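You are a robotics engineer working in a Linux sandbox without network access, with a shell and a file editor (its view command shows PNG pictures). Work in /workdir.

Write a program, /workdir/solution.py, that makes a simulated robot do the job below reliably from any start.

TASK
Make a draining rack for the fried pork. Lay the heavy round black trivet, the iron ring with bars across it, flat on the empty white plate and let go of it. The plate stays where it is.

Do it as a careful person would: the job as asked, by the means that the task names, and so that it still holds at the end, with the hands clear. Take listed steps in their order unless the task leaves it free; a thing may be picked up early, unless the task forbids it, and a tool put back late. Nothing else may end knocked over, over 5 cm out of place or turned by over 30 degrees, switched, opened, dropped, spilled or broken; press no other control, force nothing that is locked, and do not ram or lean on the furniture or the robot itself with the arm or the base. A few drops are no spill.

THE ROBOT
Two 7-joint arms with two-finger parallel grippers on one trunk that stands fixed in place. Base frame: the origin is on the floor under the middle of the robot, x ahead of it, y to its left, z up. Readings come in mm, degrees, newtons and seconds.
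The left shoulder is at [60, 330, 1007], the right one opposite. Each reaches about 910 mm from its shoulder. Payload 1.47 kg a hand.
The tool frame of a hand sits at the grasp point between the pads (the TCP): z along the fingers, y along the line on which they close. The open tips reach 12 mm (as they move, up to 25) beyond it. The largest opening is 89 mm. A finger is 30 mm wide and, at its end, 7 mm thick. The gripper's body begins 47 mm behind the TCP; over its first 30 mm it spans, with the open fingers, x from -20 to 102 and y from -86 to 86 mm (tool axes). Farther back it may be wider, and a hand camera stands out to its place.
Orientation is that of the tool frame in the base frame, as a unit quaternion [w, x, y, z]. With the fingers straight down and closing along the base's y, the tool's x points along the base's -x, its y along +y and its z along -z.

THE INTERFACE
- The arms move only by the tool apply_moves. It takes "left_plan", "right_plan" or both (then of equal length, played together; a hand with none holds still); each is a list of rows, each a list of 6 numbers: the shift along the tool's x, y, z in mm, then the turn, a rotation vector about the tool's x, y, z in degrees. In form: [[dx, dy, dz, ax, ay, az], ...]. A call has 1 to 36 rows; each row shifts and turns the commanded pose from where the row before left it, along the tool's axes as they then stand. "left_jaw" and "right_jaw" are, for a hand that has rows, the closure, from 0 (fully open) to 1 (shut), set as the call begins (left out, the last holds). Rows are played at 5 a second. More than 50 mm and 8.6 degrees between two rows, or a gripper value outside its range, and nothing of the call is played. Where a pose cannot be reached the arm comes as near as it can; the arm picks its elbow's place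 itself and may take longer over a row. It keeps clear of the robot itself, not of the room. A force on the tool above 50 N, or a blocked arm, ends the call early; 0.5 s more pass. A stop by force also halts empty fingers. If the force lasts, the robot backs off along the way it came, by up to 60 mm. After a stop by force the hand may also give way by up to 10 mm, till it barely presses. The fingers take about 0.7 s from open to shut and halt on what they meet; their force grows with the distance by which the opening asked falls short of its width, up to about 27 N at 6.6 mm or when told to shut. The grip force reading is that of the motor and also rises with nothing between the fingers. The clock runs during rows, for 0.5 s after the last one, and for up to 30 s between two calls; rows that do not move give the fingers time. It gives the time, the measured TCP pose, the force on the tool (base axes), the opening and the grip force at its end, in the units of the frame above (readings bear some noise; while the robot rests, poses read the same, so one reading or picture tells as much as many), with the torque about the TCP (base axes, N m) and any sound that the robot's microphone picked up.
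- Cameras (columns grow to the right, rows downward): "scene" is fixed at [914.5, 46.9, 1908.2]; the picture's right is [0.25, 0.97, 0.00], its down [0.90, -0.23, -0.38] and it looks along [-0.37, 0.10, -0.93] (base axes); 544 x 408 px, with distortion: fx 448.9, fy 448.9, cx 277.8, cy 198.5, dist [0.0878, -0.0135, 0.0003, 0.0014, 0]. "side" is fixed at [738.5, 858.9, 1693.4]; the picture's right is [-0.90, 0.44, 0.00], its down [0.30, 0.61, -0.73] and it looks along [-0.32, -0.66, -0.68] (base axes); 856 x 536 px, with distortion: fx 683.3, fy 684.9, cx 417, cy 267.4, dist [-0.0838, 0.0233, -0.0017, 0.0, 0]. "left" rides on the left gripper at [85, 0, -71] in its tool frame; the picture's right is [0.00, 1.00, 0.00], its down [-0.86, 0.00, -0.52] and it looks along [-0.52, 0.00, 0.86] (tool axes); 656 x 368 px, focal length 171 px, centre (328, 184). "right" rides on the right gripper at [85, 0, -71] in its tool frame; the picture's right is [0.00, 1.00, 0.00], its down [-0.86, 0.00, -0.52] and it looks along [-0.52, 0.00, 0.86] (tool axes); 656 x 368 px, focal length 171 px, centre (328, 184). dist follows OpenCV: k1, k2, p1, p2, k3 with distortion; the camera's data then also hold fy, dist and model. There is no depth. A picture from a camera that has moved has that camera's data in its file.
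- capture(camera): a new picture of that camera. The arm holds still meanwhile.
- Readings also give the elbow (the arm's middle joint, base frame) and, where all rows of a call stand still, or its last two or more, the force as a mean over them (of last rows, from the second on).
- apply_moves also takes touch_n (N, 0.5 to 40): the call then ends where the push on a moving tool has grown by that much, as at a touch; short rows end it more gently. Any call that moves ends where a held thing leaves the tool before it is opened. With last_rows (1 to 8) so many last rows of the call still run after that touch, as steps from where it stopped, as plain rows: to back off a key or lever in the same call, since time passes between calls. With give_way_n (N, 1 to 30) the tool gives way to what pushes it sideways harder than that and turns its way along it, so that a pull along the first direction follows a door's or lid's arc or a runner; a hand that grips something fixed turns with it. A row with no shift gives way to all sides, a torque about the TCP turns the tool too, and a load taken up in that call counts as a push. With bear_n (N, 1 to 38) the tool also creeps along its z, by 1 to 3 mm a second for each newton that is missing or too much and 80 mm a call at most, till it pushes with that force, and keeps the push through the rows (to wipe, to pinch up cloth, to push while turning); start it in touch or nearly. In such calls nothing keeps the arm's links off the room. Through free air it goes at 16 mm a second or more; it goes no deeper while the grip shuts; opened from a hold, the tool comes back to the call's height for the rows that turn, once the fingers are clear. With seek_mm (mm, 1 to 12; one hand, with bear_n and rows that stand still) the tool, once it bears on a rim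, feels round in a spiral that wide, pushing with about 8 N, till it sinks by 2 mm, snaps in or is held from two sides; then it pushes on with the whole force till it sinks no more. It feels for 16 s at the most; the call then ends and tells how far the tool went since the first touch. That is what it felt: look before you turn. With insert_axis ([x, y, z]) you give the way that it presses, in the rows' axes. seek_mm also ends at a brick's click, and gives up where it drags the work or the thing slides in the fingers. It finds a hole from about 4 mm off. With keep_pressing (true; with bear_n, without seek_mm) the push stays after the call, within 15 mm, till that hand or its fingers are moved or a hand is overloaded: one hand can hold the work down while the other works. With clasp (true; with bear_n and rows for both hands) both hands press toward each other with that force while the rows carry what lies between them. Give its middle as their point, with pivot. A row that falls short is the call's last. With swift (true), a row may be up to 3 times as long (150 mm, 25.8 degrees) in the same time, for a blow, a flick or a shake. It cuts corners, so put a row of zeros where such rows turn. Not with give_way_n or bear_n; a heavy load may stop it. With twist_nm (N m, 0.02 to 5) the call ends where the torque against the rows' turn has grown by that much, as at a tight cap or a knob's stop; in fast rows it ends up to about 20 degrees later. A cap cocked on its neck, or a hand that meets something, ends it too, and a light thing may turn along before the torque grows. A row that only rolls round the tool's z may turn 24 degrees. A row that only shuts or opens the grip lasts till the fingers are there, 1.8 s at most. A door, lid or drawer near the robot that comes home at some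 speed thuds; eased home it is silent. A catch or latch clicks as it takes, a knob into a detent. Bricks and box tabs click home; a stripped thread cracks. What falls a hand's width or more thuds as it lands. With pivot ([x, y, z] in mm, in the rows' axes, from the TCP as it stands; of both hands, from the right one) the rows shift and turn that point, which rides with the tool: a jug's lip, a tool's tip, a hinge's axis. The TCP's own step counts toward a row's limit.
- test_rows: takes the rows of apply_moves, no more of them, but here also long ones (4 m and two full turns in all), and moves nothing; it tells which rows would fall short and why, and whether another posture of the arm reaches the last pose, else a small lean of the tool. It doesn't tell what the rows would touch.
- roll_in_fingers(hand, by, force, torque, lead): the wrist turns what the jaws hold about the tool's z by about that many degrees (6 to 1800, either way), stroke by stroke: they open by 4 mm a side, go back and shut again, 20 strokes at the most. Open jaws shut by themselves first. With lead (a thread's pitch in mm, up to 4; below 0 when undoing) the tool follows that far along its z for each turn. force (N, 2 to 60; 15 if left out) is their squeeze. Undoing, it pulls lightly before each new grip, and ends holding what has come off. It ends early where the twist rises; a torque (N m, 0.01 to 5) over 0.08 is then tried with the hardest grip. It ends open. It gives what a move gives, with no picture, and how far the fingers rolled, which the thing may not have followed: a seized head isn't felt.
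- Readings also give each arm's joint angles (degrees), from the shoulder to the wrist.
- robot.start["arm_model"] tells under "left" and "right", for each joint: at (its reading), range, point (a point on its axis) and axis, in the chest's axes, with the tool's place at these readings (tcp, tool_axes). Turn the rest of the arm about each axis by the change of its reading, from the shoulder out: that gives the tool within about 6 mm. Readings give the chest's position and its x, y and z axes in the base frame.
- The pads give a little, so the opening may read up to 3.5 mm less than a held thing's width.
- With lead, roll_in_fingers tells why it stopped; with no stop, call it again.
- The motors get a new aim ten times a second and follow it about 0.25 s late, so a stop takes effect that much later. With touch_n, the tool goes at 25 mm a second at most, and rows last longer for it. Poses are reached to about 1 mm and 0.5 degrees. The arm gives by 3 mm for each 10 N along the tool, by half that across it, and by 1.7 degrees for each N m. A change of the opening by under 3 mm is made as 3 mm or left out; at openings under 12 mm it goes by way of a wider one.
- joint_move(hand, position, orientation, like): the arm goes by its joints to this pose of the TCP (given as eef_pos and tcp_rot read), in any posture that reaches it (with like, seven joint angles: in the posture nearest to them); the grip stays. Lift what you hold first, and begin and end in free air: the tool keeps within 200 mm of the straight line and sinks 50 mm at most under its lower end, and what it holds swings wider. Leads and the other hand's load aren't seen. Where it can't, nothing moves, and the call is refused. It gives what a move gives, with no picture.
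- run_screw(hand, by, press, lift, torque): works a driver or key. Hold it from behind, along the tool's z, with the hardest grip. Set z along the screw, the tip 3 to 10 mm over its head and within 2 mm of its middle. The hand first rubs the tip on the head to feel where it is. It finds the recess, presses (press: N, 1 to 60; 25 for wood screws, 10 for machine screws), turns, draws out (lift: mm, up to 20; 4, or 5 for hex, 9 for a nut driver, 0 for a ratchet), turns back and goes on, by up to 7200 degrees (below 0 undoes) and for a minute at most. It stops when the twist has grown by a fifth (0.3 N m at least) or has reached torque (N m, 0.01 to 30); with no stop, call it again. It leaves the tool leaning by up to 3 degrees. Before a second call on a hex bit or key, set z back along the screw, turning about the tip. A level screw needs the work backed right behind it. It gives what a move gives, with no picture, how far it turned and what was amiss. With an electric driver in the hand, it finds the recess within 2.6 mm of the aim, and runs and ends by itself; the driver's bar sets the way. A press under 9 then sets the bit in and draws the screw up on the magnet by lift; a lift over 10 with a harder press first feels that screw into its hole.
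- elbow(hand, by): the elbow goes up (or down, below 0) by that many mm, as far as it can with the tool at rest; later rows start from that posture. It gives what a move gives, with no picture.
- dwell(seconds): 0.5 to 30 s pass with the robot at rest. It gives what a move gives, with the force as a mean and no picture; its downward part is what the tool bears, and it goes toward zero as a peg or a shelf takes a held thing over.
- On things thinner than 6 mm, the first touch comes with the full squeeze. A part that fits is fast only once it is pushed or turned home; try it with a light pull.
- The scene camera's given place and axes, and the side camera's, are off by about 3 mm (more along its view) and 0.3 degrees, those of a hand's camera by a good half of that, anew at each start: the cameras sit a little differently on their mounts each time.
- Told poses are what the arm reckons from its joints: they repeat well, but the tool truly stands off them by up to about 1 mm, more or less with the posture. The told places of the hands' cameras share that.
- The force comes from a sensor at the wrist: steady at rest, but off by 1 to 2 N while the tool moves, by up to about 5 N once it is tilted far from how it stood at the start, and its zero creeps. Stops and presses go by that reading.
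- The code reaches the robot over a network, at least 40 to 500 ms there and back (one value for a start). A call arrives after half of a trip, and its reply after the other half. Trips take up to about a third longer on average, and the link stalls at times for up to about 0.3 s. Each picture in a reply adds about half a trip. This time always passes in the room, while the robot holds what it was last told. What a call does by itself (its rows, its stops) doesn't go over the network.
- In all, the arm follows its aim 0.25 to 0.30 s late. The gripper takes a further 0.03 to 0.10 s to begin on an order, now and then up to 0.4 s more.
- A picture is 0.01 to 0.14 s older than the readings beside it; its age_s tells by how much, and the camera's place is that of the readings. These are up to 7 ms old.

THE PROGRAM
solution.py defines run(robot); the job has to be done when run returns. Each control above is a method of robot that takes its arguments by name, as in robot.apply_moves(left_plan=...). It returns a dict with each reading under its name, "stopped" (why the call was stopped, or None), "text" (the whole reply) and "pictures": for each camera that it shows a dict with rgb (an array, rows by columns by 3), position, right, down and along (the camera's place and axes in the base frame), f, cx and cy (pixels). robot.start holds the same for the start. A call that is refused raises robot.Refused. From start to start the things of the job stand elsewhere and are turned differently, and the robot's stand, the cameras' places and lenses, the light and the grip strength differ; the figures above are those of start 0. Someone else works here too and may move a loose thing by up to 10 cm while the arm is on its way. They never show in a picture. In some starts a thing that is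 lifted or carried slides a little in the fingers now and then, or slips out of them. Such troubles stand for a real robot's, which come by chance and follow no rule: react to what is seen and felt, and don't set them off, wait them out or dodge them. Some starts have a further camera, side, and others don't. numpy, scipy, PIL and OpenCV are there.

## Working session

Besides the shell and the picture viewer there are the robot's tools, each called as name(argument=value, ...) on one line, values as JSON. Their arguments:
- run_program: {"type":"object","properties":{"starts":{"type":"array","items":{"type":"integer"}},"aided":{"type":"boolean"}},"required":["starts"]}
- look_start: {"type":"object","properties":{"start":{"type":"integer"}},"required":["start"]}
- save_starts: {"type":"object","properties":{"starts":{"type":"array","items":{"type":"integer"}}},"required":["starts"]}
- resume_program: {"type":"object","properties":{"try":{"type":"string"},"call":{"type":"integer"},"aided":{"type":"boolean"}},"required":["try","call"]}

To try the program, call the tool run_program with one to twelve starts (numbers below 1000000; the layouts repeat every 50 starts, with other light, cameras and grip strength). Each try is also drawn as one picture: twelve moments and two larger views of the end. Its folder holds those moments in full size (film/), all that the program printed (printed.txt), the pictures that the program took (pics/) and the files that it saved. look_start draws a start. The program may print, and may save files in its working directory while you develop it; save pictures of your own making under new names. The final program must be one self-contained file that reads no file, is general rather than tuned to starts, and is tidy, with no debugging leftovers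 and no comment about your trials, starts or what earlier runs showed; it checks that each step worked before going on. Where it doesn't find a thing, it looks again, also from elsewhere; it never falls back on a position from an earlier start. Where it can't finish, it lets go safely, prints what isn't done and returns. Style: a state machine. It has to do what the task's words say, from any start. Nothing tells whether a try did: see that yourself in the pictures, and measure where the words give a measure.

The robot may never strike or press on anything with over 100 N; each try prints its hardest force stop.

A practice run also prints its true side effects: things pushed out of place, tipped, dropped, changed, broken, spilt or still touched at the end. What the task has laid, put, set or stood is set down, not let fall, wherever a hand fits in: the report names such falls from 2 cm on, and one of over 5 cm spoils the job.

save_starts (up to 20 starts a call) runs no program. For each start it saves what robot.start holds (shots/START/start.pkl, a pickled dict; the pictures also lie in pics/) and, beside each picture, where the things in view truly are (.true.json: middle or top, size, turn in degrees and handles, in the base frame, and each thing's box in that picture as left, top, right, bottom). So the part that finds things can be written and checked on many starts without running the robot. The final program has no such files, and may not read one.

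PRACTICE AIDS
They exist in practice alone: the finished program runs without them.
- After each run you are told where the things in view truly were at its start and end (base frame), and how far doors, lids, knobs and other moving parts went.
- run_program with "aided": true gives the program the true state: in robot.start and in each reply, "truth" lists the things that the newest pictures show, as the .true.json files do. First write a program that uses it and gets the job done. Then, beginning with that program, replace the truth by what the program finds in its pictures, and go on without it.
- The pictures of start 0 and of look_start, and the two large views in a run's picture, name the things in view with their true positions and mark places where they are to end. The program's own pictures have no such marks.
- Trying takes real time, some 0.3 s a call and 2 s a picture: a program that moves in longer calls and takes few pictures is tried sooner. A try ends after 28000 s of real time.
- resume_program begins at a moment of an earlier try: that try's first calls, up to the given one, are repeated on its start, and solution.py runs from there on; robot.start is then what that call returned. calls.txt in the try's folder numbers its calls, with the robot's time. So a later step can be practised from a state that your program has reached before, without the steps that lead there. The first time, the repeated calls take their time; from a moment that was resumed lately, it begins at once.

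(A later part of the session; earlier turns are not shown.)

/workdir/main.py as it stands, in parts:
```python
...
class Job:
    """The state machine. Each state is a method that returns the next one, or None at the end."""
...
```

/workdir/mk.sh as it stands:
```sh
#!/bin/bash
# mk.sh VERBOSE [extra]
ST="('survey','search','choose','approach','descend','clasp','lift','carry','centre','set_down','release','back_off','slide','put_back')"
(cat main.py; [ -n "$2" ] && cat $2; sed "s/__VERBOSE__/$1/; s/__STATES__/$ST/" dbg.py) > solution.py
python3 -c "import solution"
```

run_program(starts=[200,203,205,207,219,222,223,224,226,231,232,234])

```text
start 200: the program ran to its end; ended at 65 s after 50 calls; force stops 0; side effects: none; picture: runs/025_start200/film.png
truly, at the start (base frame, mm): trivet middle [598.0, 281.0, 859.0], turned 101.0 degrees; side plate middle [638.0, -129.0, 860.0], turned -40.0 degrees; dial middle [750.0, 250.0, 898.0], turned to 0.0 degrees (shut 0.0, open 355.0); kitchen timer middle [750.0, 250.0, 867.0], turned -90.0 degrees
truly, at the end (base frame, mm): trivet middle [635.0, -129.0, 875.0], turned 102.0 degrees; side plate middle [638.0, -129.0, 860.0], turned -40.0 degrees; induction plate heat dial middle [854.0, -320.0, 887.0], turned to 210.0 degrees (shut 210.0, open 0.0); dial middle [750.0, 250.0, 898.0], turned to 0.0 degrees (shut 0.0, open 355.0); kitchen timer middle [750.0, 250.0, 867.0], turned -90.0 degrees; pork belly slice middle [862.0, -529.0, 854.0]; induction plate middle [1030.0, -240.0, 882.0], turned -90.0 degrees; butt end of the stout knotweed shoot middle [1019.0, 175.0, 878.0], turned 96.0 degrees; frying pan middle [1050.0, -322.0, 954.0], turned -90.0 degrees; small steel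 tray middle [895.0, -535.0, 861.0], turned -90.0 degrees; pork belly slice middle [889.0, -543.0, 859.0]; pork belly slice middle [895.0, -542.0, 854.0]
truly, parts that move: dial turns from 0 (shut) to 355 (open) degrees: 0 at the start, 0 to 0 on the way, 0 at the end; induction plate heat dial turns from 210 (shut) to 0 (open) degrees: 210 at the start, 210 to 210 on the way, 210 at the end

start 203: the program ran to its end; ended at 103 s after 63 calls; force stops 0; side effects: none; picture: runs/025_start203/film.png
truly, at the start (base frame, mm): trivet middle [620.0, 42.0, 859.0], turned 120.0 degrees; side plate middle [718.0, -241.0, 860.0], turned 104.0 degrees; dial middle [750.0, 250.0, 898.0], turned to 0.0 degrees (shut 0.0, open 355.0)
truly, at the end (base frame, mm): trivet middle [717.0, -238.0, 875.0], turned 126.0 degrees; side plate middle [718.0, -241.0, 860.0], turned 105.0 degrees; induction plate heat dial middle [854.0, -320.0, 887.0], turned to 210.0 degrees (shut 210.0, open 0.0); pork belly slice middle [862.0, -529.0, 854.0]; small steel tray middle [895.0, -535.0, 861.0], turned -90.0 degrees; pork belly slice middle [889.0, -543.0, 859.0]; pork belly slice middle [895.0, -542.0, 854.0]; pork belly slice middle [928.0, -532.0, 854.0]; frying pan middle [1050.0, -322.0, 954.0], turned -90.0 degrees; induction plate middle [1030.0, -240.0, 882.0], turned -90.0 degrees; wooden spatula middle [1005.0, -525.0, 856.0], turned -88.0 degrees; dial middle [750.0, 250.0, 898.0], turned to 0.0 degrees (shut 0.0, open 355.0); kitchen timer middle [750.0, 250.0, 867.0], turned -90.0 degrees
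truly, parts that move: dial turns from 0 (shut) to 355 (open) degrees: 0 at the start, 0 to 0 on the way, 0 at the end; induction plate heat dial turns from 210 (shut) to 0 (open) degrees: 210 at the start, 210 to 210 on the way, 210 at the end

start 205: the program ran to its end; ended at 64 s after 52 calls; force stops 0; side effects: none; picture: runs/025_start205/film.png
truly, at the start (base frame, mm): trivet middle [709.0, 8.0, 859.0], turned 164.0 degrees; side plate middle [688.0, -316.0, 860.0], turned -115.0 degrees
truly, at the end (base frame, mm): trivet middle [688.0, -311.0, 875.0], turned -163.0 degrees; side plate middle [688.0, -315.0, 860.0], turned -115.0 degrees; induction plate heat dial middle [904.0, -320.0, 887.0], turned to 210.0 degrees (shut 210.0, open 0.0); pork belly slice middle [912.0, -529.0, 854.0]; pork belly slice middle [939.0, -543.0, 859.0]; small steel tray middle [945.0, -535.0, 861.0], turned -90.0 degrees; pork belly slice middle [945.0, -542.0, 854.0]; pork belly slice middle [978.0, -532.0, 854.0]; wooden spatula middle [1055.0, -525.0, 856.0], turned -88.0 degrees; induction plate middle [1080.0, -240.0, 882.0], turned -90.0 degrees; frying pan middle [1100.0, -322.0, 954.0], turned -90.0 degrees
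truly, parts that move: dial turns from 0 (shut) to 355 (open) degrees: 0 at the start, 0 to 0 on the way, 0 at the end; induction plate heat dial turns from 210 (shut) to 0 (open) degrees: 210 at the start, 210 to 210 on the way, 210 at the end

start 207: the program ran to its end; ended at 77 s after 51 calls; force stops 0; side effects: none; picture: runs/025_start207/film.png
truly, at the start (base frame, mm): trivet middle [668.0, 48.0, 859.0], turned 87.0 degrees; side plate middle [717.0, -277.0, 860.0], turned -10.0 degrees; dial middle [800.0, 250.0, 898.0], turned to 0.0 degrees (shut 0.0, open 355.0); kitchen timer middle [800.0, 250.0, 867.0], turned -90.0 degrees
truly, at the end (base frame, mm): trivet middle [716.0, -274.0, 875.0], turned 108.0 degrees; side plate middle [717.0, -277.0, 860.0], turned -9.0 degrees; induction plate heat dial middle [904.0, -320.0, 887.0], turned to 210.0 degrees (shut 210.0, open 0.0); pork belly slice middle [912.0, -529.0, 854.0]; top larder cabinet drawer middle [836.0, -402.0, 722.0], slid to 0.0 (shut 0.0, open 495.0); small steel tray middle [945.0, -535.0, 861.0], turned -90.0 degrees; pork belly slice middle [939.0, -543.0, 859.0]; pork belly slice middle [945.0, -542.0, 854.0]; pork belly slice middle [978.0, -532.0, 854.0]; induction plate middle [1080.0, -240.0, 882.0], turned -90.0 degrees; frying pan middle [1100.0, -322.0, 954.0], turned -90.0 degrees; wooden spatula middle [1055.0, -525.0, 856.0], turned -88.0 degrees; dial middle [800.0, 250.0, 898.0], turned to 0.0 degrees (shut 0.0, open 355.0)
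truly, parts that move: dial turns from 0 (shut) to 355 (open) degrees: 0 at the start, 0 to 0 on the way, 0 at the end; induction plate heat dial turns from 210 (shut) to 0 (open) degrees: 210 at the start, 210 to 210 on the way, 210 at the end; top larder cabinet drawer slides from 0 (shut) to 495 (open) mm: 0 at the start, 0 to 0 on the way, 0 at the end; right pan cupboard door turns from 0 (shut) to 108 (open) degrees: 0 at the start, 0 to 0 on the way, 0 at the end; second larder cabinet drawer slides from 0 (shut) to 495 (open) mm: 0 at the start, 0 to 0 on the way, 0 at the end

start 219: the program ran to its end; ended at 81 s after 49 calls; force stops 0; side effects: none; picture: runs/025_start219/film.png
truly, at the start (base frame, mm): trivet middle [657.0, 71.0, 859.0], turned -133.0 degrees; side plate middle [689.0, -245.0, 860.0], turned 73.0 degrees
truly, at the end (base frame, mm): trivet middle [689.0, -245.0, 875.0], turned -132.0 degrees; side plate middle [688.0, -245.0, 860.0], turned 73.0 degrees; induction plate heat dial middle [904.0, -320.0, 887.0], turned to 210.0 degrees (shut 210.0, open 0.0); top larder cabinet drawer middle [836.0, -402.0, 722.0], slid to 0.0 (shut 0.0, open 495.0); pork belly slice middle [912.0, -529.0, 854.0]; small steel tray middle [945.0, -535.0, 861.0], turned -90.0 degrees; pork belly slice middle [939.0, -543.0, 859.0]; pork belly slice middle [945.0, -542.0, 854.0]; pork belly slice middle [978.0, -532.0, 854.0]; dial middle [800.0, 250.0, 898.0], turned to 0.0 degrees (shut 0.0, open 355.0); kitchen timer middle [800.0, 250.0, 867.0], turned -90.0 degrees; induction plate middle [1080.0, -240.0, 882.0], turned -90.0 degrees; frying pan middle [1100.0, -322.0, 954.0], turned -90.0 degrees
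truly, parts that move: dial turns from 0 (shut) to 355 (open) degrees: 0 at the start, 0 to 0 on the way, 0 at the end; induction plate heat dial turns from 210 (shut) to 0 (open) degrees: 210 at the start, 210 to 210 on the way, 210 at the end; right pan cupboard door turns from 0 (shut) to 108 (open) degrees: 0 at the start, 0 to 0 on the way, 0 at the end; top larder cabinet drawer slides from 0 (shut) to 495 (open) mm: 0 at the start, 0 to 0 on the way, 0 at the end; second larder cabinet drawer slides from 0 (shut) to 495 (open) mm: 0 at the start, 0 to 0 on the way, 0 at the end

start 222: the program ran to its end; ended at 85 s after 51 calls; force stops 0; side effects: none; picture: runs/025_start222/film.png
truly, at the start (base frame, mm): trivet middle [639.0, 292.0, 859.0], turned 93.0 degrees; side plate middle [705.0, -184.0, 860.0], turned -138.0 degrees
truly, at the end (base frame, mm): trivet middle [704.0, -182.0, 875.0], turned 105.0 degrees; side plate middle [705.0, -184.0, 860.0], turned -137.0 degrees; induction plate heat dial middle [904.0, -270.0, 887.0], turned to 210.0 degrees (shut 210.0, open 0.0); pork belly slice middle [912.0, -479.0, 854.0]; small steel tray middle [945.0, -485.0, 861.0], turned -90.0 degrees; pork belly slice middle [939.0, -493.0, 859.0]; pork belly slice middle [945.0, -492.0, 854.0]; induction plate middle [1080.0, -190.0, 882.0], turned -90.0 degrees; frying pan middle [1100.0, -272.0, 954.0], turned -90.0 degrees; dial middle [800.0, 300.0, 898.0], turned to 0.0 degrees (shut 0.0, open 355.0); kitchen timer middle [800.0, 300.0, 867.0], turned -90.0 degrees; wooden spatula middle [1055.0, -475.0, 856.0], turned -88.0 degrees
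truly, parts that move: dial turns from 0 (shut) to 355 (open) degrees: 0 at the start, 0 to 0 on the way, 0 at the end; induction plate heat dial turns from 210 (shut) to 0 (open) degrees: 210 at the start, 210 to 210 on the way, 210 at the end

start 223: the program ran to its end; ended at 68 s after 48 calls; force stops 0; side effects: none; picture: runs/025_start223/film.png
truly, at the start (base frame, mm): trivet middle [722.0, -38.0, 859.0], turned -87.0 degrees; side plate middle [667.0, -333.0, 860.0], turned 46.0 degrees
truly, at the end (base frame, mm): trivet middle [667.0, -329.0, 875.0], turned -71.0 degrees; side plate middle [667.0, -332.0, 860.0], turned 47.0 degrees; induction plate heat dial middle [854.0, -320.0, 887.0], turned to 210.0 degrees (shut 210.0, open 0.0); pork belly slice middle [862.0, -529.0, 854.0]; pork belly slice middle [889.0, -543.0, 859.0]; small steel tray middle [895.0, -535.0, 861.0], turned -90.0 degrees; pork belly slice middle [895.0, -542.0, 854.0]; pork belly slice middle [928.0, -531.0, 854.0]; induction plate middle [1030.0, -240.0, 882.0], turned -90.0 degrees; wooden spatula middle [1005.0, -525.0, 856.0], turned -88.0 degrees; frying pan middle [1050.0, -322.0, 954.0], turned -90.0 degrees
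truly, parts that move: dial turns from 0 (shut) to 355 (open) degrees: 0 at the start, 0 to 0 on the way, 0 at the end; induction plate heat dial turns from 210 (shut) to 0 (open) degrees: 210 at the start, 210 to 210 on the way, 210 at the end; top larder cabinet drawer slides from 0 (shut) to 495 (open) mm: 0 at the start, 0 to 0 on the way, 0 at the end

start 224: the program ran to its end; ended at 70 s after 52 calls; force stops 0; side effects: none; picture: runs/025_start224/film.png
truly, at the start (base frame, mm): trivet middle [661.0, 240.0, 859.0], turned 45.0 degrees; side plate middle [758.0, -271.0, 860.0], turned -75.0 degrees
truly, at the end (base frame, mm): trivet middle [757.0, -268.0, 875.0], turned 45.0 degrees; side plate middle [758.0, -272.0, 860.0], turned -75.0 degrees; induction plate heat dial middle [903.0, -370.0, 887.0], turned to 210.0 degrees (shut 210.0, open 0.0); pork belly slice middle [912.0, -579.0, 854.0]; small steel tray middle [945.0, -585.0, 861.0], turned -90.0 degrees; pork belly slice middle [939.0, -593.0, 859.0]; pork belly slice middle [945.0, -592.0, 854.0]; pork belly slice middle [978.0, -582.0, 854.0]; induction plate middle [1080.0, -290.0, 882.0], turned -90.0 degrees; frying pan middle [1100.0, -372.0, 954.0], turned -90.0 degrees; dial middle [800.0, 200.0, 898.0], turned to 0.0 degrees (shut 0.0, open 355.0); kitchen timer middle [800.0, 200.0, 867.0], turned -90.0 degrees; wooden spatula middle [1055.0, -575.0, 856.0], turned -88.0 degrees
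truly, parts that move: dial turns from 0 (shut) to 355 (open) degrees: 0 at the start, 0 to 0 on the way, 0 at the end; induction plate heat dial turns from 210 (shut) to 0 (open) degrees: 210 at the start, 210 to 210 on the way, 210 at the end

start 226: the program ran to its end; ended at 72 s after 49 calls; force stops 0; side effects: none; picture: runs/025_start226/film.png
truly, at the start (base frame, mm): trivet middle [704.0, 289.0, 859.0], turned -83.0 degrees; side plate middle [727.0, -94.0, 860.0], turned 59.0 degrees
truly, at the end (base frame, mm): trivet middle [726.0, -94.0, 875.0], turned -75.0 degrees; side plate middle [727.0, -93.0, 860.0], turned 58.0 degrees; induction plate heat dial middle [954.0, -320.0, 887.0], turned to 210.0 degrees (shut 210.0, open 0.0); dial middle [850.0, 250.0, 898.0], turned to 0.0 degrees (shut 0.0, open 355.0); kitchen timer middle [850.0, 250.0, 867.0], turned -90.0 degrees; induction plate middle [1130.0, -240.0, 882.0], turned -90.0 degrees; pork belly slice middle [962.0, -529.0, 854.0]; frying pan middle [1150.0, -322.0, 954.0], turned -90.0 degrees
truly, parts that move: dial turns from 0 (shut) to 355 (open) degrees: 0 at the start, 0 to 0 on the way, 0 at the end; induction plate heat dial turns from 210 (shut) to 0 (open) degrees: 210 at the start, 210 to 210 on the way, 210 at the end

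start 231: the program ran to its end; ended at 64 s after 51 calls; force stops 0; side effects: none; picture: runs/025_start231/film.png
truly, at the start (base frame, mm): trivet middle [646.0, 253.0, 859.0], turned -103.0 degrees; side plate middle [740.0, -158.0, 860.0], turned 141.0 degrees; dial middle [800.0, 200.0, 898.0], turned to 0.0 degrees (shut 0.0, open 355.0)
truly, at the end (base frame, mm): trivet middle [739.0, -155.0, 875.0], turned -83.0 degrees; side plate middle [740.0, -158.0, 860.0], turned 141.0 degrees; induction plate heat dial middle [903.0, -370.0, 887.0], turned to 210.0 degrees (shut 210.0, open 0.0); dial middle [800.0, 200.0, 898.0], turned to 0.0 degrees (shut 0.0, open 355.0); kitchen timer middle [800.0, 200.0, 867.0], turned -90.0 degrees; induction plate middle [1080.0, -290.0, 882.0], turned -90.0 degrees; frying pan middle [1100.0, -372.0, 954.0], turned -90.0 degrees; pork belly slice middle [912.0, -579.0, 854.0]; butt end of the stout knotweed shoot middle [1069.0, 125.0, 878.0], turned 96.0 degrees; small steel tray middle [945.0, -585.0, 861.0], turned -90.0 degrees; knotweed stub middle [1010.0, 227.0, 872.0], turned 98.0 degrees; pork belly slice middle [939.0, -593.0, 859.0]; butt end of the slender knotweed shoot middle [1089.0, 127.0, 878.0], turned 95.0 degrees; pork belly slice middle [945.0, -592.0, 854.0]; thin knotweed offcut middle [993.0, 269.0, 873.0], turned 81.0 degrees; pork belly slice middle [978.0, -582.0, 854.0]
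truly, parts that move: dial turns from 0 (shut) to 355 (open) degrees: 0 at the start, 0 to 0 on the way, 0 at the end; induction plate heat dial turns from 210 (shut) to 0 (open) degrees: 210 at the start, 210 to 210 on the way, 210 at the end

start 232: the program ran to its end; ended at 114 s after 64 calls; force stops 0; side effects: none; picture: runs/025_start232/film.png
truly, at the start (base frame, mm): trivet middle [644.0, 86.0, 859.0], turned 101.0 degrees; side plate middle [678.0, -209.0, 860.0], turned -112.0 degrees
truly, at the end (base frame, mm): trivet middle [678.0, -208.0, 875.0], turned 123.0 degrees; side plate middle [677.0, -209.0, 860.0], turned -112.0 degrees; induction plate heat dial middle [903.0, -370.0, 887.0], turned to 210.0 degrees (shut 210.0, open 0.0); dial middle [800.0, 200.0, 898.0], turned to 0.0 degrees (shut 0.0, open 355.0); kitchen timer middle [800.0, 200.0, 867.0], turned -90.0 degrees; pork belly slice middle [912.0, -579.0, 854.0]; small steel tray middle [945.0, -585.0, 861.0], turned -90.0 degrees; pork belly slice middle [939.0, -593.0, 859.0]; pork belly slice middle [945.0, -592.0, 854.0]; induction plate middle [1080.0, -290.0, 882.0], turned -90.0 degrees; frying pan middle [1100.0, -372.0, 954.0], turned -90.0 degrees
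truly, parts that move: dial turns from 0 (shut) to 355 (open) degrees: 0 at the start, 0 to 0 on the way, 0 at the end; induction plate heat dial turns from 210 (shut) to 0 (open) degrees: 210 at the start, 210 to 210 on the way, 210 at the end

start 234: the program ran to its end; ended at 74 s after 52 calls; force stops 0; side effects: none; picture: runs/025_start234/film.png
truly, at the start (base frame, mm): trivet middle [639.0, 160.0, 859.0], turned 86.0 degrees; side plate middle [742.0, -204.0, 860.0], turned 164.0 degrees
truly, at the end (base frame, mm): trivet middle [741.0, -202.0, 875.0], turned 99.0 degrees; side plate middle [742.0, -204.0, 860.0], turned 164.0 degrees; induction plate heat dial middle [904.0, -320.0, 887.0], turned to 210.0 degrees (shut 210.0, open 0.0); pork belly slice middle [912.0, -529.0, 854.0]; small steel tray middle [945.0, -535.0, 861.0], turned -90.0 degrees; pork belly slice middle [939.0, -543.0, 859.0]; pork belly slice middle [945.0, -542.0, 854.0]; pork belly slice middle [978.0, -532.0, 854.0]; dial middle [800.0, 250.0, 898.0], turned to 0.0 degrees (shut 0.0, open 355.0); induction plate middle [1080.0, -240.0, 882.0], turned -90.0 degrees; kitchen timer middle [800.0, 250.0, 867.0], turned -90.0 degrees; frying pan middle [1100.0, -322.0, 954.0], turned -90.0 degrees; wooden spatula middle [1055.0, -525.0, 856.0], turned -88.0 degrees
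truly, parts that move: dial turns from 0 (shut) to 355 (open) degrees: 0 at the start, 0 to 0 on the way, 0 at the end; induction plate heat dial turns from 210 (shut) to 0 (open) degrees: 210 at the start, 210 to 210 on the way, 210 at the end
```

```bash
cd /workdir && cp main.py main_v4.py && cat > x9.py <<'E'

_init = Job.__init__
def _i(self, robot):
    _init(self, robot)
    self.cameras = [c for c in self.cameras if c != 'side']
Job.__init__ = _i
E
./mk.sh 0 x9.py
```

```text
(no output)
```

run_program(starts=[227,239,210,230,238,237,235,236,211,204], aided=true)

```text
start 227: the program ran to its end; ended at 73 s after 45 calls; force stops 0; side effects: none; picture: runs/026_start227/film.png
truly, at the start (base frame, mm): trivet middle [704.0, 172.0, 859.0], turned 154.0 degrees; side plate middle [771.0, -320.0, 860.0], turned 122.0 degrees
truly, at the end (base frame, mm): trivet middle [770.0, -317.0, 875.0], turned 155.0 degrees; side plate middle [771.0, -320.0, 860.0], turned 122.0 degrees; induction plate heat dial middle [954.0, -320.0, 887.0], turned to 210.0 degrees (shut 210.0, open 0.0); pork belly slice middle [962.0, -529.0, 854.0]; top larder cabinet drawer middle [886.0, -402.0, 722.0], slid to 0.0 (shut 0.0, open 495.0); pork belly slice middle [989.0, -543.0, 859.0]; small steel tray middle [995.0, -535.0, 861.0], turned -90.0 degrees; pork belly slice middle [995.0, -542.0, 854.0]; pork belly slice middle [1028.0, -532.0, 854.0]; wooden spatula middle [1105.0, -525.0, 856.0], turned -88.0 degrees; frying pan middle [1150.0, -322.0, 954.0], turned -90.0 degrees; induction plate middle [1130.0, -240.0, 882.0], turned -90.0 degrees; second larder cabinet drawer middle [886.0, -402.0, 578.0], slid to 0.0 (shut 0.0, open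 495.0)
truly, parts that move: dial turns from 0 (shut) to 355 (open) degrees: 0 at the start, 0 to 0 on the way, 0 at the end; left pan cupboard door turns from 0 (shut) to 108 (open) degrees: 0 at the start, 0 to 0 on the way, 0 at the end; right pan cupboard door turns from 0 (shut) to 108 (open) degrees: 0 at the start, 0 to 0 on the way, 0 at the end; induction plate heat dial turns from 210 (shut) to 0 (open) degrees: 210 at the start, 210 to 210 on the way, 210 at the end; top larder cabinet drawer slides from 0 (shut) to 495 (open) mm: 0 at the start, 0 to 0 on the way, 0 at the end; second larder cabinet drawer slides from 0 (shut) to 495 (open) mm: 0 at the start, 0 to 0 on the way, 0 at the end
survey (701 171 850 t0) (769 -319 850 t0) b156.0; choose [(50, 15), (25, 25)] 24 c15 push0; ap; de; cl; li; carry sq4.3 L2.8/2.9 TRUEt[769, -322, 902] t1 y154.0; se; re; ba; survey (772 -317 865 t3) (772 -318 850 t0) b155.0 t72

start 239: the program ran to its end; ended at 74 s after 49 calls; force stops 0; side effects: none; picture: runs/026_start239/film.png
truly, at the start (base frame, mm): trivet middle [714.0, 275.0, 859.0], turned -42.0 degrees; side plate middle [766.0, -304.0, 860.0], turned 48.0 degrees
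truly, at the end (base frame, mm): trivet middle [765.0, -301.0, 875.0], turned -29.0 degrees; side plate middle [766.0, -304.0, 860.0], turned 47.0 degrees; induction plate heat dial middle [954.0, -320.0, 887.0], turned to 210.0 degrees (shut 210.0, open 0.0); pork belly slice middle [962.0, -529.0, 854.0]; pork belly slice middle [989.0, -543.0, 859.0]; small steel tray middle [995.0, -535.0, 861.0], turned -90.0 degrees; pork belly slice middle [995.0, -542.0, 854.0]; pork belly slice middle [1028.0, -532.0, 854.0]; wooden spatula middle [1105.0, -525.0, 856.0], turned -88.0 degrees; induction plate middle [1130.0, -240.0, 882.0], turned -90.0 degrees; frying pan middle [1150.0, -322.0, 954.0], turned -90.0 degrees
truly, parts that move: dial turns from 0 (shut) to 355 (open) degrees: 0 at the start, 0 to 0 on the way, 0 at the end; induction plate heat dial turns from 210 (shut) to 0 (open) degrees: 210 at the start, 210 to 210 on the way, 210 at the end
survey (713 276 850 t0) (765 -304 850 t0) b137.0; choose [(50, 15), (40, 25)] 4 c14 push0; ap; de; cl; li; carry sq5.5 L3.0/3.0 TRUEt[769, -306, 904] t0 y-29.0; se; re; ba; survey (767 -305 866 t2) (766 -304 850 t0) b151.0 t74

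start 210: the program ran to its end; ended at 87 s after 61 calls; force stops 0; side effects: none; picture: runs/026_start210/film.png
truly, at the start (base frame, mm): trivet middle [755.0, 109.0, 859.0], turned 87.0 degrees; side plate middle [717.0, -266.0, 860.0], turned -169.0 degrees; dial middle [800.0, 250.0, 898.0], turned to 0.0 degrees (shut 0.0, open 355.0); kitchen timer middle [800.0, 250.0, 867.0], turned -90.0 degrees
truly, at the end (base frame, mm): trivet middle [717.0, -267.0, 875.0], turned 100.0 degrees; side plate middle [717.0, -266.0, 860.0], turned -168.0 degrees; induction plate heat dial middle [904.0, -320.0, 887.0], turned to 210.0 degrees (shut 210.0, open 0.0); pork belly slice middle [912.0, -529.0, 854.0]; small steel tray middle [945.0, -535.0, 861.0], turned -90.0 degrees; pork belly slice middle [939.0, -543.0, 859.0]; pork belly slice middle [945.0, -542.0, 854.0]; pork belly slice middle [978.0, -531.0, 854.0]; wooden spatula middle [1055.0, -525.0, 856.0], turned -88.0 degrees; induction plate middle [1080.0, -240.0, 882.0], turned -90.0 degrees; frying pan middle [1100.0, -322.0, 954.0], turned -90.0 degrees; dial middle [800.0, 250.0, 898.0], turned to 0.0 degrees (shut 0.0, open 355.0)
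truly, parts that move: dial turns from 0 (shut) to 355 (open) degrees: 0 at the start, 0 to 0 on the way, 0 at the end; induction plate heat dial turns from 210 (shut) to 0 (open) degrees: 210 at the start, 210 to 210 on the way, 210 at the end
survey (754 109 850 t0) (716 -267 850 t0) b87.0; choose [(25, 10)] 12 c14 push70; ap; de; slide ; ba; survey (776 44 850 t0) (717 -265 850 t0) b91.0; choose [(35, 15), (45, 10)] 4 c9 push0; ap; de; cl; li; carry sq6.4 L3.2/2.3 TRUEt[715, -271, 904] t1 y99.0; se; re; ba; survey (717 -266 866 t1) (717 -264 850 t0) b98.0 t87

start 230: the program ran to its end; ended at 75 s after 45 calls; force stops 0; side effects: none; picture: runs/026_start230/film.png
truly, at the start (base frame, mm): trivet middle [696.0, 389.0, 859.0], turned 102.0 degrees; side plate middle [720.0, 30.0, 860.0], turned 165.0 degrees
truly, at the end (base frame, mm): trivet middle [720.0, 29.0, 875.0], turned 101.0 degrees; side plate middle [720.0, 30.0, 860.0], turned 164.0 degrees; dial middle [850.0, 300.0, 898.0], turned to 0.0 degrees (shut 0.0, open 355.0); kitchen timer middle [850.0, 300.0, 867.0], turned -90.0 degrees; induction plate heat dial middle [954.0, -270.0, 887.0], turned to 210.0 degrees (shut 210.0, open 0.0); knotweed stub middle [1060.0, 327.0, 872.0], turned 98.0 degrees; thin knotweed offcut middle [1043.0, 369.0, 873.0], turned 81.0 degrees; butt end of the stout knotweed shoot middle [1119.0, 226.0, 878.0], turned 96.0 degrees; knotweed piece middle [1056.0, 365.0, 876.0], turned 74.0 degrees; top larder cabinet drawer middle [887.0, -352.0, 722.0], slid to 0.0 (shut 0.0, open 495.0); butt end of the slender knotweed shoot middle [1139.0, 227.0, 878.0], turned 95.0 degrees; knotweed piece middle [1083.0, 355.0, 876.0],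 turned 62.0 degrees
truly, parts that move: dial turns from 0 (shut) to 355 (open) degrees: 0 at the start, 0 to 0 on the way, 0 at the end; induction plate heat dial turns from 210 (shut) to 0 (open) degrees: 210 at the start, 210 to 210 on the way, 210 at the end; top larder cabinet drawer slides from 0 (shut) to 495 (open) mm: 0 at the start, 0 to 0 on the way, 0 at the end
survey (695 388 850 t0) (719 28 850 t0) b101.0; choose [(25, 10), (50, 15)] -20 c8 push0; ap; de; cl; li; carry sq3.7 L2.9/2.2 TRUEt[719, 22, 904] t1 y101.0; se; re; ba; survey (720 29 867 t1) (720 30 850 t0) b102.0 t73

start 238: the program ran to its end; ended at 71 s after 47 calls; force stops 0; side effects: none; picture: runs/026_start238/film.png
truly, at the start (base frame, mm): trivet middle [703.0, 179.0, 859.0], turned -158.0 degrees; side plate middle [745.0, -302.0, 860.0], turned -52.0 degrees
truly, at the end (base frame, mm): trivet middle [745.0, -298.0, 875.0], turned -154.0 degrees; side plate middle [745.0, -302.0, 860.0], turned -52.0 degrees; induction plate heat dial middle [953.0, -370.0, 887.0], turned to 210.0 degrees (shut 210.0, open 0.0); pork belly slice middle [962.0, -579.0, 854.0]; small steel tray middle [995.0, -585.0, 861.0], turned -90.0 degrees; pork belly slice middle [989.0, -593.0, 859.0]; pork belly slice middle [995.0, -592.0, 854.0]; pork belly slice middle [1028.0, -582.0, 854.0]; dial middle [850.0, 200.0, 898.0], turned to 0.0 degrees (shut 0.0, open 355.0); induction plate middle [1130.0, -290.0, 882.0], turned -90.0 degrees; frying pan middle [1150.0, -372.0, 954.0], turned -90.0 degrees; kitchen timer middle [850.0, 200.0, 867.0], turned -90.0 degrees
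truly, parts that move: dial turns from 0 (shut) to 355 (open) degrees: 0 at the start, 0 to 0 on the way, 0 at the end; induction plate heat dial turns from 210 (shut) to 0 (open) degrees: 210 at the start, 210 to 210 on the way, 210 at the end
survey (703 176 850 t0) (743 -304 850 t0) b22.0; choose [(45, 15), (30, 15)] 12 c6 push0; ap; de; cl; li; carry sq5.9 L2.6/2.5 TRUEt[740, -298, 903] t1 y-155.0; se; re; ba; survey (740 -292 862 t4) (744 -301 850 t0) b25.0 t70

start 237: the program ran to its end; ended at 65 s after 46 calls; force stops 0; side effects: none; picture: runs/026_start237/film.png
truly, at the start (base frame, mm): trivet middle [711.0, 172.0, 859.0], turned 136.0 degrees; side plate middle [732.0, -233.0, 860.0], turned 121.0 degrees; dial middle [850.0, 250.0, 898.0], turned to 0.0 degrees (shut 0.0, open 355.0); kitchen timer middle [850.0, 250.0, 867.0], turned -90.0 degrees
truly, at the end (base frame, mm): trivet middle [731.0, -233.0, 875.0], turned 140.0 degrees; side plate middle [732.0, -233.0, 860.0], turned 121.0 degrees; induction plate heat dial middle [954.0, -320.0, 887.0], turned to 210.0 degrees (shut 210.0, open 0.0); pork belly slice middle [962.0, -529.0, 854.0]; small steel tray middle [995.0, -535.0, 861.0], turned -90.0 degrees; pork belly slice middle [989.0, -543.0, 859.0]; pork belly slice middle [995.0, -542.0, 854.0]; pork belly slice middle [1028.0, -532.0, 854.0]; dial middle [850.0, 250.0, 898.0], turned to 0.0 degrees (shut 0.0, open 355.0); kitchen timer middle [850.0, 250.0, 867.0], turned -90.0 degrees; induction plate middle [1130.0, -240.0, 882.0], turned -90.0 degrees; frying pan middle [1150.0, -322.0, 954.0], turned -90.0 degrees
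truly, parts that move: dial turns from 0 (shut) to 355 (open) degrees: 0 at the start, 0 to 0 on the way, 0 at the end; induction plate heat dial turns from 210 (shut) to 0 (open) degrees: 210 at the start, 210 to 210 on the way, 210 at the end
survey (711 175 850 t0) (732 -230 850 t0) b136.0; choose [(40, 5), (40, 10)] 8 c1 push0; ap; de; cl; li; carry sq7.1 L2.9/2.7 TRUEt[729, -226, 903] t7 y139.0; se; re; ba; survey (730 -233 862 t2) (730 -232 850 t0) b141.0 t64

start 235: the program ran to its end; ended at 68 s after 45 calls; force stops 0; side effects: none; picture: runs/026_start235/film.png
truly, at the start (base frame, mm): trivet middle [706.0, 286.0, 859.0], turned -58.0 degrees; side plate middle [749.0, -18.0, 860.0], turned -77.0 degrees
truly, at the end (base frame, mm): trivet middle [749.0, -19.0, 875.0], turned -55.0 degrees; side plate middle [748.0, -18.0, 860.0], turned -77.0 degrees; dial middle [850.0, 200.0, 898.0], turned to 0.0 degrees (shut 0.0, open 355.0); kitchen timer middle [850.0, 200.0, 867.0], turned -90.0 degrees; induction plate heat dial middle [954.0, -370.0, 887.0], turned to 210.0 degrees (shut 210.0, open 0.0); knotweed stub middle [1060.0, 227.0, 872.0], turned 98.0 degrees; thin knotweed offcut middle [1043.0, 269.0, 873.0], turned 81.0 degrees; knotweed piece middle [1056.0, 265.0, 876.0], turned 74.0 degrees; knotweed piece middle [1083.0, 255.0, 876.0], turned 62.0 degrees; butt end of the stout knotweed shoot middle [1119.0, 126.0, 878.0], turned 96.0 degrees; second length of the stout knotweed shoot middle [1119.0, 200.0, 878.0], turned 82.0 degrees; knotweed piece middle [1074.0, 301.0, 875.0], turned 139.0 degrees; butt end of the slender knotweed shoot middle [1139.0, 127.0, 878.0], turned 95.0 degrees; knotweed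 piece middle [1105.0, 283.0, 874.0], turned 98.0 degrees; second length of the slender knotweed shoot middle [1140.0, 204.0, 877.0], turned 86.0 degrees; induction plate middle [1130.0, -290.0, 882.0], turned -90.0 degrees
truly, parts that move: dial turns from 0 (shut) to 355 (open) degrees: 0 at the start, 0 to 0 on the way, 0 at the end; kitchen scale tare button slides from 0 (shut) to 2 (open) mm: -0 at the start, -0 to -0 on the way, -0 at the end; induction plate heat dial turns from 210 (shut) to 0 (open) degrees: 210 at the start, 210 to 210 on the way, 210 at the end
survey (706 287 850 t0) (749 -18 850 t0) b121.0; choose [(35, 5), (45, 5)] -8 c1 push0; ap; de; cl; li; carry sq4.8 L2.8/3.1 TRUEt[748, -19, 903] t0 y-55.0; se; re; ba; survey (750 -21 864 t1) (750 -19 850 t0) b125.0 t67

start 236: the program ran to its end; ended at 67 s after 45 calls; force stops 0; side effects: none; picture: runs/026_start236/film.png
truly, at the start (base frame, mm): trivet middle [698.0, 56.0, 859.0], turned -5.0 degrees; side plate middle [696.0, -254.0, 860.0], turned -164.0 degrees
truly, at the end (base frame, mm): trivet middle [695.0, -253.0, 875.0], turned 11.0 degrees; side plate middle [695.0, -253.0, 860.0], turned -164.0 degrees; induction plate heat dial middle [903.0, -370.0, 887.0], turned to 210.0 degrees (shut 210.0, open 0.0); top larder cabinet drawer middle [836.0, -452.0, 722.0], slid to 0.0 (shut 0.0, open 495.0); pork belly slice middle [912.0, -579.0, 854.0]; small steel tray middle [945.0, -585.0, 861.0], turned -90.0 degrees; pork belly slice middle [939.0, -593.0, 859.0]; pork belly slice middle [945.0, -592.0, 854.0]; dial middle [800.0, 200.0, 898.0], turned to 0.0 degrees (shut 0.0, open 355.0); kitchen timer middle [800.0, 200.0, 867.0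], turned -90.0 degrees; pork belly slice middle [978.0, -582.0, 854.0]; induction plate middle [1080.0, -290.0, 882.0], turned -90.0 degrees; frying pan middle [1100.0, -372.0, 954.0], turned -90.0 degrees
truly, parts that move: dial turns from 0 (shut) to 355 (open) degrees: 0 at the start, 0 to 0 on the way, 0 at the end; induction plate heat dial turns from 210 (shut) to 0 (open) degrees: 210 at the start, 210 to 210 on the way, 210 at the end; top larder cabinet drawer slides from 0 (shut) to 495 (open) mm: 0 at the start, 0 to 0 on the way, 0 at the end
survey (699 58 850 t0) (696 -252 850 t0) b175.0; choose [(30, 15), (35, 0)] -12 c3 push0; ap; de; cl; li; carry sq8.8 L3.1/2.9 TRUEt[697, -258, 902] t1 y10.0; se; re; ba; survey (695 -254 864 t2) (695 -253 850 t0) b11.0 t66

start 211: the program ran to its end; ended at 68 s after 44 calls; force stops 0; side effects: none; picture: runs/026_start211/film.png
truly, at the start (base frame, mm): trivet middle [596.0, 272.0, 859.0], turned -101.0 degrees; side plate middle [604.0, 42.0, 860.0], turned 180.0 degrees; dial middle [750.0, 200.0, 898.0], turned to 0.0 degrees (shut 0.0, open 355.0); kitchen timer middle [750.0, 200.0, 867.0], turned -90.0 degrees
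truly, at the end (base frame, mm): trivet middle [603.0, 40.0, 875.0], turned -97.0 degrees; side plate middle [603.0, 42.0, 860.0], turned 179.0 degrees; dial middle [750.0, 200.0, 898.0], turned to 0.0 degrees (shut 0.0, open 355.0); kitchen timer middle [750.0, 200.0, 867.0], turned -90.0 degrees; thin knotweed offcut middle [943.0, 269.0, 873.0], turned 81.0 degrees; knotweed stub middle [960.0, 227.0, 872.0], turned 98.0 degrees; knotweed piece middle [957.0, 264.0, 876.0], turned 74.0 degrees; knotweed piece middle [983.0, 255.0, 876.0], turned 62.0 degrees; butt end of the stout knotweed shoot middle [1019.0, 125.0, 878.0], turned 96.0 degrees; knotweed piece middle [974.0, 301.0, 875.0], turned 139.0 degrees; second length of the stout knotweed shoot middle [1019.0, 200.0, 878.0], turned 82.0 degrees; butt end of the slender knotweed shoot middle [1039.0, 127.0, 878.0], turned 95.0 degrees; knotweed piece middle [1005.0, 282.0, 874.0], turned 98.0 degrees; third length of the stout knotweed shoot middle [1026.0, 253.0, 878.0], turned 85.0 degrees; second length of the slender knotweed shoot middle [1040.0, 204.0, 877.0], turned 86.0 degrees; cutting board middle [1005.0, 294.0, 859.0], turned -96.0 degrees
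truly, parts that move: dial turns from 0 (shut) to 355 (open) degrees: 0 at the start, 0 to 0 on the way, 0 at the end
survey (598 270 850 t0) (604 42 850 t0) b78.0; choose [(30, 5), (35, 0)] -32 c1 push0; ap; de; cl; li; carry sq6.5 L2.7/2.9 TRUEt[603, 42, 903] t7 y-97.0; se; re; ba; survey (604 39 866 t3) (605 41 850 t0) b82.0 t66

start 204: the program ran to its end; ended at 128 s after 76 calls; force stops 0; side effects: none; picture: runs/026_start204/film.png
truly, at the start (base frame, mm): trivet middle [657.0, 367.0, 859.0], turned -124.0 degrees; side plate middle [684.0, -283.0, 860.0], turned 27.0 degrees
truly, at the end (base frame, mm): trivet middle [683.0, -284.0, 875.0], turned -91.0 degrees; side plate middle [683.0, -283.0, 860.0], turned 28.0 degrees; induction plate heat dial middle [904.0, -270.0, 887.0], turned to 210.0 degrees (shut 210.0, open 0.0); pork belly slice middle [912.0, -479.0, 854.0]; pork belly slice middle [939.0, -493.0, 859.0]; small steel tray middle [945.0, -485.0, 861.0], turned -90.0 degrees; pork belly slice middle [945.0, -492.0, 854.0]; pork belly slice middle [978.0, -482.0, 854.0]; wooden spatula middle [1055.0, -475.0, 856.0], turned -88.0 degrees; induction plate middle [1080.0, -190.0, 882.0], turned -90.0 degrees; frying pan middle [1100.0, -272.0, 954.0], turned -90.0 degrees
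truly, parts that move: dial turns from 0 (shut) to 355 (open) degrees: 0 at the start, 0 to 0 on the way, 0 at the end; induction plate heat dial turns from 210 (shut) to 0 (open) degrees: 210 at the start, 210 to 210 on the way, 210 at the end
survey (658 367 850 t0) (685 -283 850 t0) b55.0; choose [(30, 15), (40, 0)] -36 c7 push0; ap; de; ba; survey (699 447 850 t0) (683 -283 850 t0) b58.0; choose [(25, 20)] -24 c12 push70; ap; de; slide ; ba; survey (667 388 850 t0) (684 -285 850 t0) b58.0; choose [(30, 20), (45, 5)] -32 c8 push0; ap; de; cl; li; carry sq4.6 L2.7/2.5 TRUEt[685, -286, 903] t7 y-92.0; se; re; ba; survey (683 -284 864 t2) (684 -282 850 t0) b88.0 t127
```

```bash
cd /workdir && cp main.py solution.py && cmp solution.py main_v4.py && python3 -c "import solution" && grep -nE "truth|pickle|open\(|print\(" solution.py; sed -n '/^class Job/,$p' solution.py
```

```text
696:        print("Not done: the trivet does not lie flat on the plate, because " + reason)
class Job:
    """The state machine. Each state is a method that returns the next one, or None at the end."""

    MAX_ATTEMPTS = 10

    def __init__(self, robot):
        self.robot = robot
        self.arms = Arms(robot)
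        self.cameras = list(robot.start["pictures"])
        self.trivet = self.bars = self.plate = self.timer = None
        self.hold = self.push = self.yaw = None
        self.tried = []
        self.searches = self.tightenings = 0

    def run(self):
        state = self.survey
        while state is not None:
            state = state()

    # Looking.

    def look(self, cameras=None):
        return [View(name, self.robot.capture(camera=name)["pictures"][name])
                for name in cameras or self.cameras]

    def is_seated(self):
        return (apart(self.trivet, self.plate) < 14 and tilt(self.trivet) < 8
                and abs(self.trivet[2] - COUNTER_HEIGHT - SEAT_HEIGHT) < 10)

    def measure_trivet(self, views):
        """The pose of the lying trivet, or None if it is not seen near its known place."""
        if overlap(self.trivet, self.plate):
            seen = measure(views, TRIVET, self.trivet, LOOSE)
        else:
            seen = measure(views, TRIVET, level(self.trivet))
            seen = None if seen is None else level(seen)
        return seen if seen is not None and apart(seen, self.trivet) < 12 else None

    def sight_trivet(self, views):
        """Note the trivet's pose anew. Tells whether it has stayed in its place."""
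        seen = self.measure_trivet(views)
        if seen is not None:
            self.trivet = seen
        return seen is not None

    def sight_others(self, views):
        """Note where the plate and the timer stand. Tells whether the plate shows."""
        timer = find_timer(views)
        if timer is not None:
            self.timer = timer
        plate = find_rim(views, PLATE, [0], cover=self.trivet)
        if plate is None and self.plate is not None:
            plate = measure(views, PLATE, self.plate, cover=self.trivet)
        if plate is not None:
            self.plate = level(plate)
        return plate is not None

    def sight_held(self):
        """Note where the things are. Tells whether the trivet lies level in the hands."""
        views = self.look()
        held = measure(views, TRIVET, self.trivet, LOOSE)
        if held is None or tilt(held) > 14:
            return False
        self.trivet = level(held, LOW_CARRY)
        self.sight_others(views)
        return True

    # Feeling and moving.

    def inward(self, hand):
        return turn(self.yaw) @ self.hold.stances[hand].inward

    def height(self, hand):
        """How high over the counter the hand is set to hold the trivet."""
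        return self.arms.aim[hand][0][2] - self.hold.stances[hand].tcp[2] - COUNTER_HEIGHT

    def squeeze(self):
        return np.mean([-self.arms.force(hand) @ self.inward(hand) for hand in HANDS])

    def load(self, hand):
        return -self.arms.force(hand)[2]

    def is_held(self):
        return sum(map(self.load, HANDS)) > 3.6 and self.squeeze() > 1

    def poses(self, height, out=0.0):
        """The hands' poses at a height above the trivet, drawn out from its ring by out."""
        poses = {}
        for hand, stance in self.hold.stances.items():
            place, axes = stance.pose(self.trivet, self.yaw, out)
            way_in = stance.points(self.trivet, self.yaw, np.linspace(0, out, 5))
            poses[hand] = place + UP * (height + step_up(way_in, self.plate)), axes
        return poses

    def close_in(self, distance, step=2, **options):
        shifts = {hand: distance * self.inward(hand) for hand in self.hold.stances}
        return self.arms.shift(shifts, step, **options)

    def wanted_squeeze(self):
        return min(stance.squeeze for stance in self.hold.stances.values())

    def keep_hold(self):
        """Tighten a slack hold, a few times at most. Tells whether the trivet is in the hands."""
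        if self.is_held() and self.squeeze() < 0.7 * self.wanted_squeeze() and self.tightenings < 3:
            self.tightenings += 1
            self.close_in(1)
        return self.is_held()

    def carrying_poses(self, trivet, yaw):
        """The hands' poses that bring the held trivet to another pose and heading."""
        turned = turn(yaw - self.yaw)
        return {hand: (trivet[:3] + turned @ (place - self.trivet[:3]), turned @ axes)
                for hand, (place, axes) in self.arms.aim.items()}

    def move_trivet(self, goal, yaw):
        """Carry the trivet to over goal. Tells whether it was felt in the hands all the way."""
        route = plan_route(self.hold.stances, self.trivet, self.yaw, goal, yaw, self.timer)
        for first in range(0, len(route), 9):
            part = route[first:first + 9]
            waypoints = [self.carrying_poses(*stop) for stop in part]
            self.trivet, self.yaw = part[-1]
            if not (self.arms.follow(waypoints, 15) and self.keep_hold()):
                return False
        return True

    def give_up(self, reason):
        print("Not done: the trivet does not lie flat on the plate, because " + reason)

    # States.

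    def survey(self):
        """Find the things. The job is done when the trivet is seen flat in the plate's middle."""
        views = self.look()
        self.trivet = find_rim(views, TRIVET, [0, SEAT_HEIGHT], LOOSE)
        self.bars = None if self.trivet is None else find_bars(views, self.trivet)
        if self.bars is None or not self.sight_others(views) or not self.sight_trivet(views):
            return self.search
        self.searches = 0
        return None if self.is_seated() else self.choose

    def search(self):
        """Take the hands, and so their cameras, to other places for a new look."""
        if self.searches == len(LOOKOUTS):
            return self.give_up("it or the plate was not found.")
        self.arms.swing({hand: lookout(hand, self.searches) for hand in HANDS})
        self.searches += 1
        return self.survey

    def choose(self):
        """Plan the hold, or a push that first brings the trivet to a better place."""
        if len(self.tried) == self.MAX_ATTEMPTS:
            return self.give_up("every attempt failed.")
        failed = [yaw for pose, yaw in self.tried if apart(pose, self.trivet) < 20]
        yaw_costs = foot_costs(self.bars) + retry_costs(failed)
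        scene = self.trivet, self.plate, self.timer, yaw_costs, place_costs(self.plate, self.timer)
        self.hold, self.push = plan_hold(*scene), 0
        cost = np.inf if self.hold is None else self.hold.cost
        if cost > 15 and not overlap(self.trivet, self.plate):
            slide = plan_slide(*scene)
            if slide is not None and slide[0].cost < cost - 5:
                self.hold, self.push = slide
        if self.hold is None:
            return self.give_up("the hands cannot take it there.")
        self.yaw = self.hold.yaw
        self.tried.append((self.trivet, self.yaw))
        return self.approach

    def approach(self):
        """Bring the hands over the ring, and see that everything is still where it was."""
        goals = {hand: lookout(hand, 0) for hand in HANDS}
        for hand, pose in self.poses(HOVER_HEIGHT, STAND_OFF).items():
            goals[hand] = hover_pose(hand, *pose)
        gaps = {hand: stance.gap for hand, stance in self.hold.stances.items()}
        if not (self.arms.swing(goals) and self.arms.set_gaps(gaps)):
            return self.search
        views, plate, timer = self.look(), self.plate, self.timer
        self.sight_others(views)
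        moved = apart(self.plate, plate) > 15 or timer is not None and apart(self.timer, timer) > 15
        return self.descend if self.sight_trivet(views) and not moved else self.survey

    def descend(self):
        """Lower the fingers beside the ring until they are just over what it stands on."""
        way_down = [self.poses(height, STAND_OFF) for height in (36, 10)]
        if not self.arms.follow(way_down, 5, touch_n=3):
            return self.back_off
        self.arms.tare()
        for hand, (expected, _) in self.poses(0, STAND_OFF).items():
            self.arms.shift({hand: -16 * UP}, 2.5, touch_n=2)
            excess = self.arms.aim[hand][0][2] - expected[2]
            self.arms.shift({hand: max(1, -1 - excess) * UP}, 3)
            if excess > 4:
                return self.back_off
        if self.measure_trivet(self.look(HANDS)) is None:
            return self.back_off
        return self.slide if self.push else self.clasp

    def slide(self):
        """Push the trivet along the counter with one hand."""
        self.close_in(STAND_OFF + self.push, 4, touch_n=10)
        self.close_in(-STAND_OFF)
        return self.back_off

    def clasp(self):
        """Close in on the ring until the squeeze is there."""
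        self.tightenings = 0
        outside, inside = self.poses(0, STAND_OFF), self.poses(0)
        self.arms.shift({hand: inside[hand][0] - outside[hand][0] for hand in HANDS}, 2)
        for _ in range(8):
            missing = self.wanted_squeeze() - self.squeeze()
            if missing < 0.6:
                return self.lift
            self.close_in(min(missing, 3))
        return self.release

    def lift(self):
        """Raise the trivet, level, and feel that the hands bear it."""
        carried = level(self.trivet, LOW_CARRY)
        rises = {hand: stance.pose(carried, self.yaw)[0] - stance.pose(self.trivet, self.yaw)[0]
                 for hand, stance in self.hold.stances.items()}
        self.trivet = carried
        for share in (0.3, 0.7):
            shifts = {hand: share * rises[hand] for hand in HANDS}
            if not (self.arms.shift(shifts, 4) and self.keep_hold()):
                return self.set_down
        return self.carry

    def carry(self):
        """Take the trivet to over the plate, then look again from close by and centre it."""
        for leg in range(3):
            if not self.sight_held():
                return self.put_back
            near = leg > 0 and apart(self.trivet, self.plate) < 20
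            yaw = self.yaw if near else plan_place_yaw(self.hold, self.yaw, self.plate, self.timer)
            if yaw is None:
                return self.put_back
            if not self.move_trivet(self.plate, yaw) or near:
                break
        return self.set_down

    def put_back(self):
        """Return the trivet to where it was taken, for a new hold."""
        if self.is_held():
            self.move_trivet(*self.tried[-1])
        return self.set_down

    def set_down(self):
        """Lower each hand until it bears no more weight."""
        if self.is_held():
            self.arms.shift({h: min(SEAT_HEIGHT + 9 - self.height(h), 0) * UP for h in HANDS}, 3)
        for _ in range(70):
            loaded = [hand for hand in HANDS if self.load(hand) > 0.3 and self.height(hand) > -5]
            if not loaded:
                break
            self.arms.shift({hand: -1.5 * UP for hand in loaded}, 2)
        return self.release

    def release(self):
        """Draw the fingers out from under the ring, rising no faster than the plate's rim."""
        self.close_in(-max(self.squeeze(), 0), 1.5)
        for distance in (18, 6, 6):
            self.arms.shift({hand: distance * (0.2 * UP - self.inward(hand)) for hand in HANDS}, 2)
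            if max(map(self.load, HANDS)) < 1.5:
                break
        return self.back_off

    def back_off(self):
        """Take the hands up into free air."""
        goals = {}
        for hand in self.hold.stances:
            place, axes = self.arms.aim[hand]
            rise = max(HOVER_HEIGHT - self.height(hand), 0)
            goals[hand] = hover_pose(hand, place + UP * rise, axes)
        self.arms.follow([goals], 20)
        return self.survey


def run(robot):
    Job(robot).run()
```

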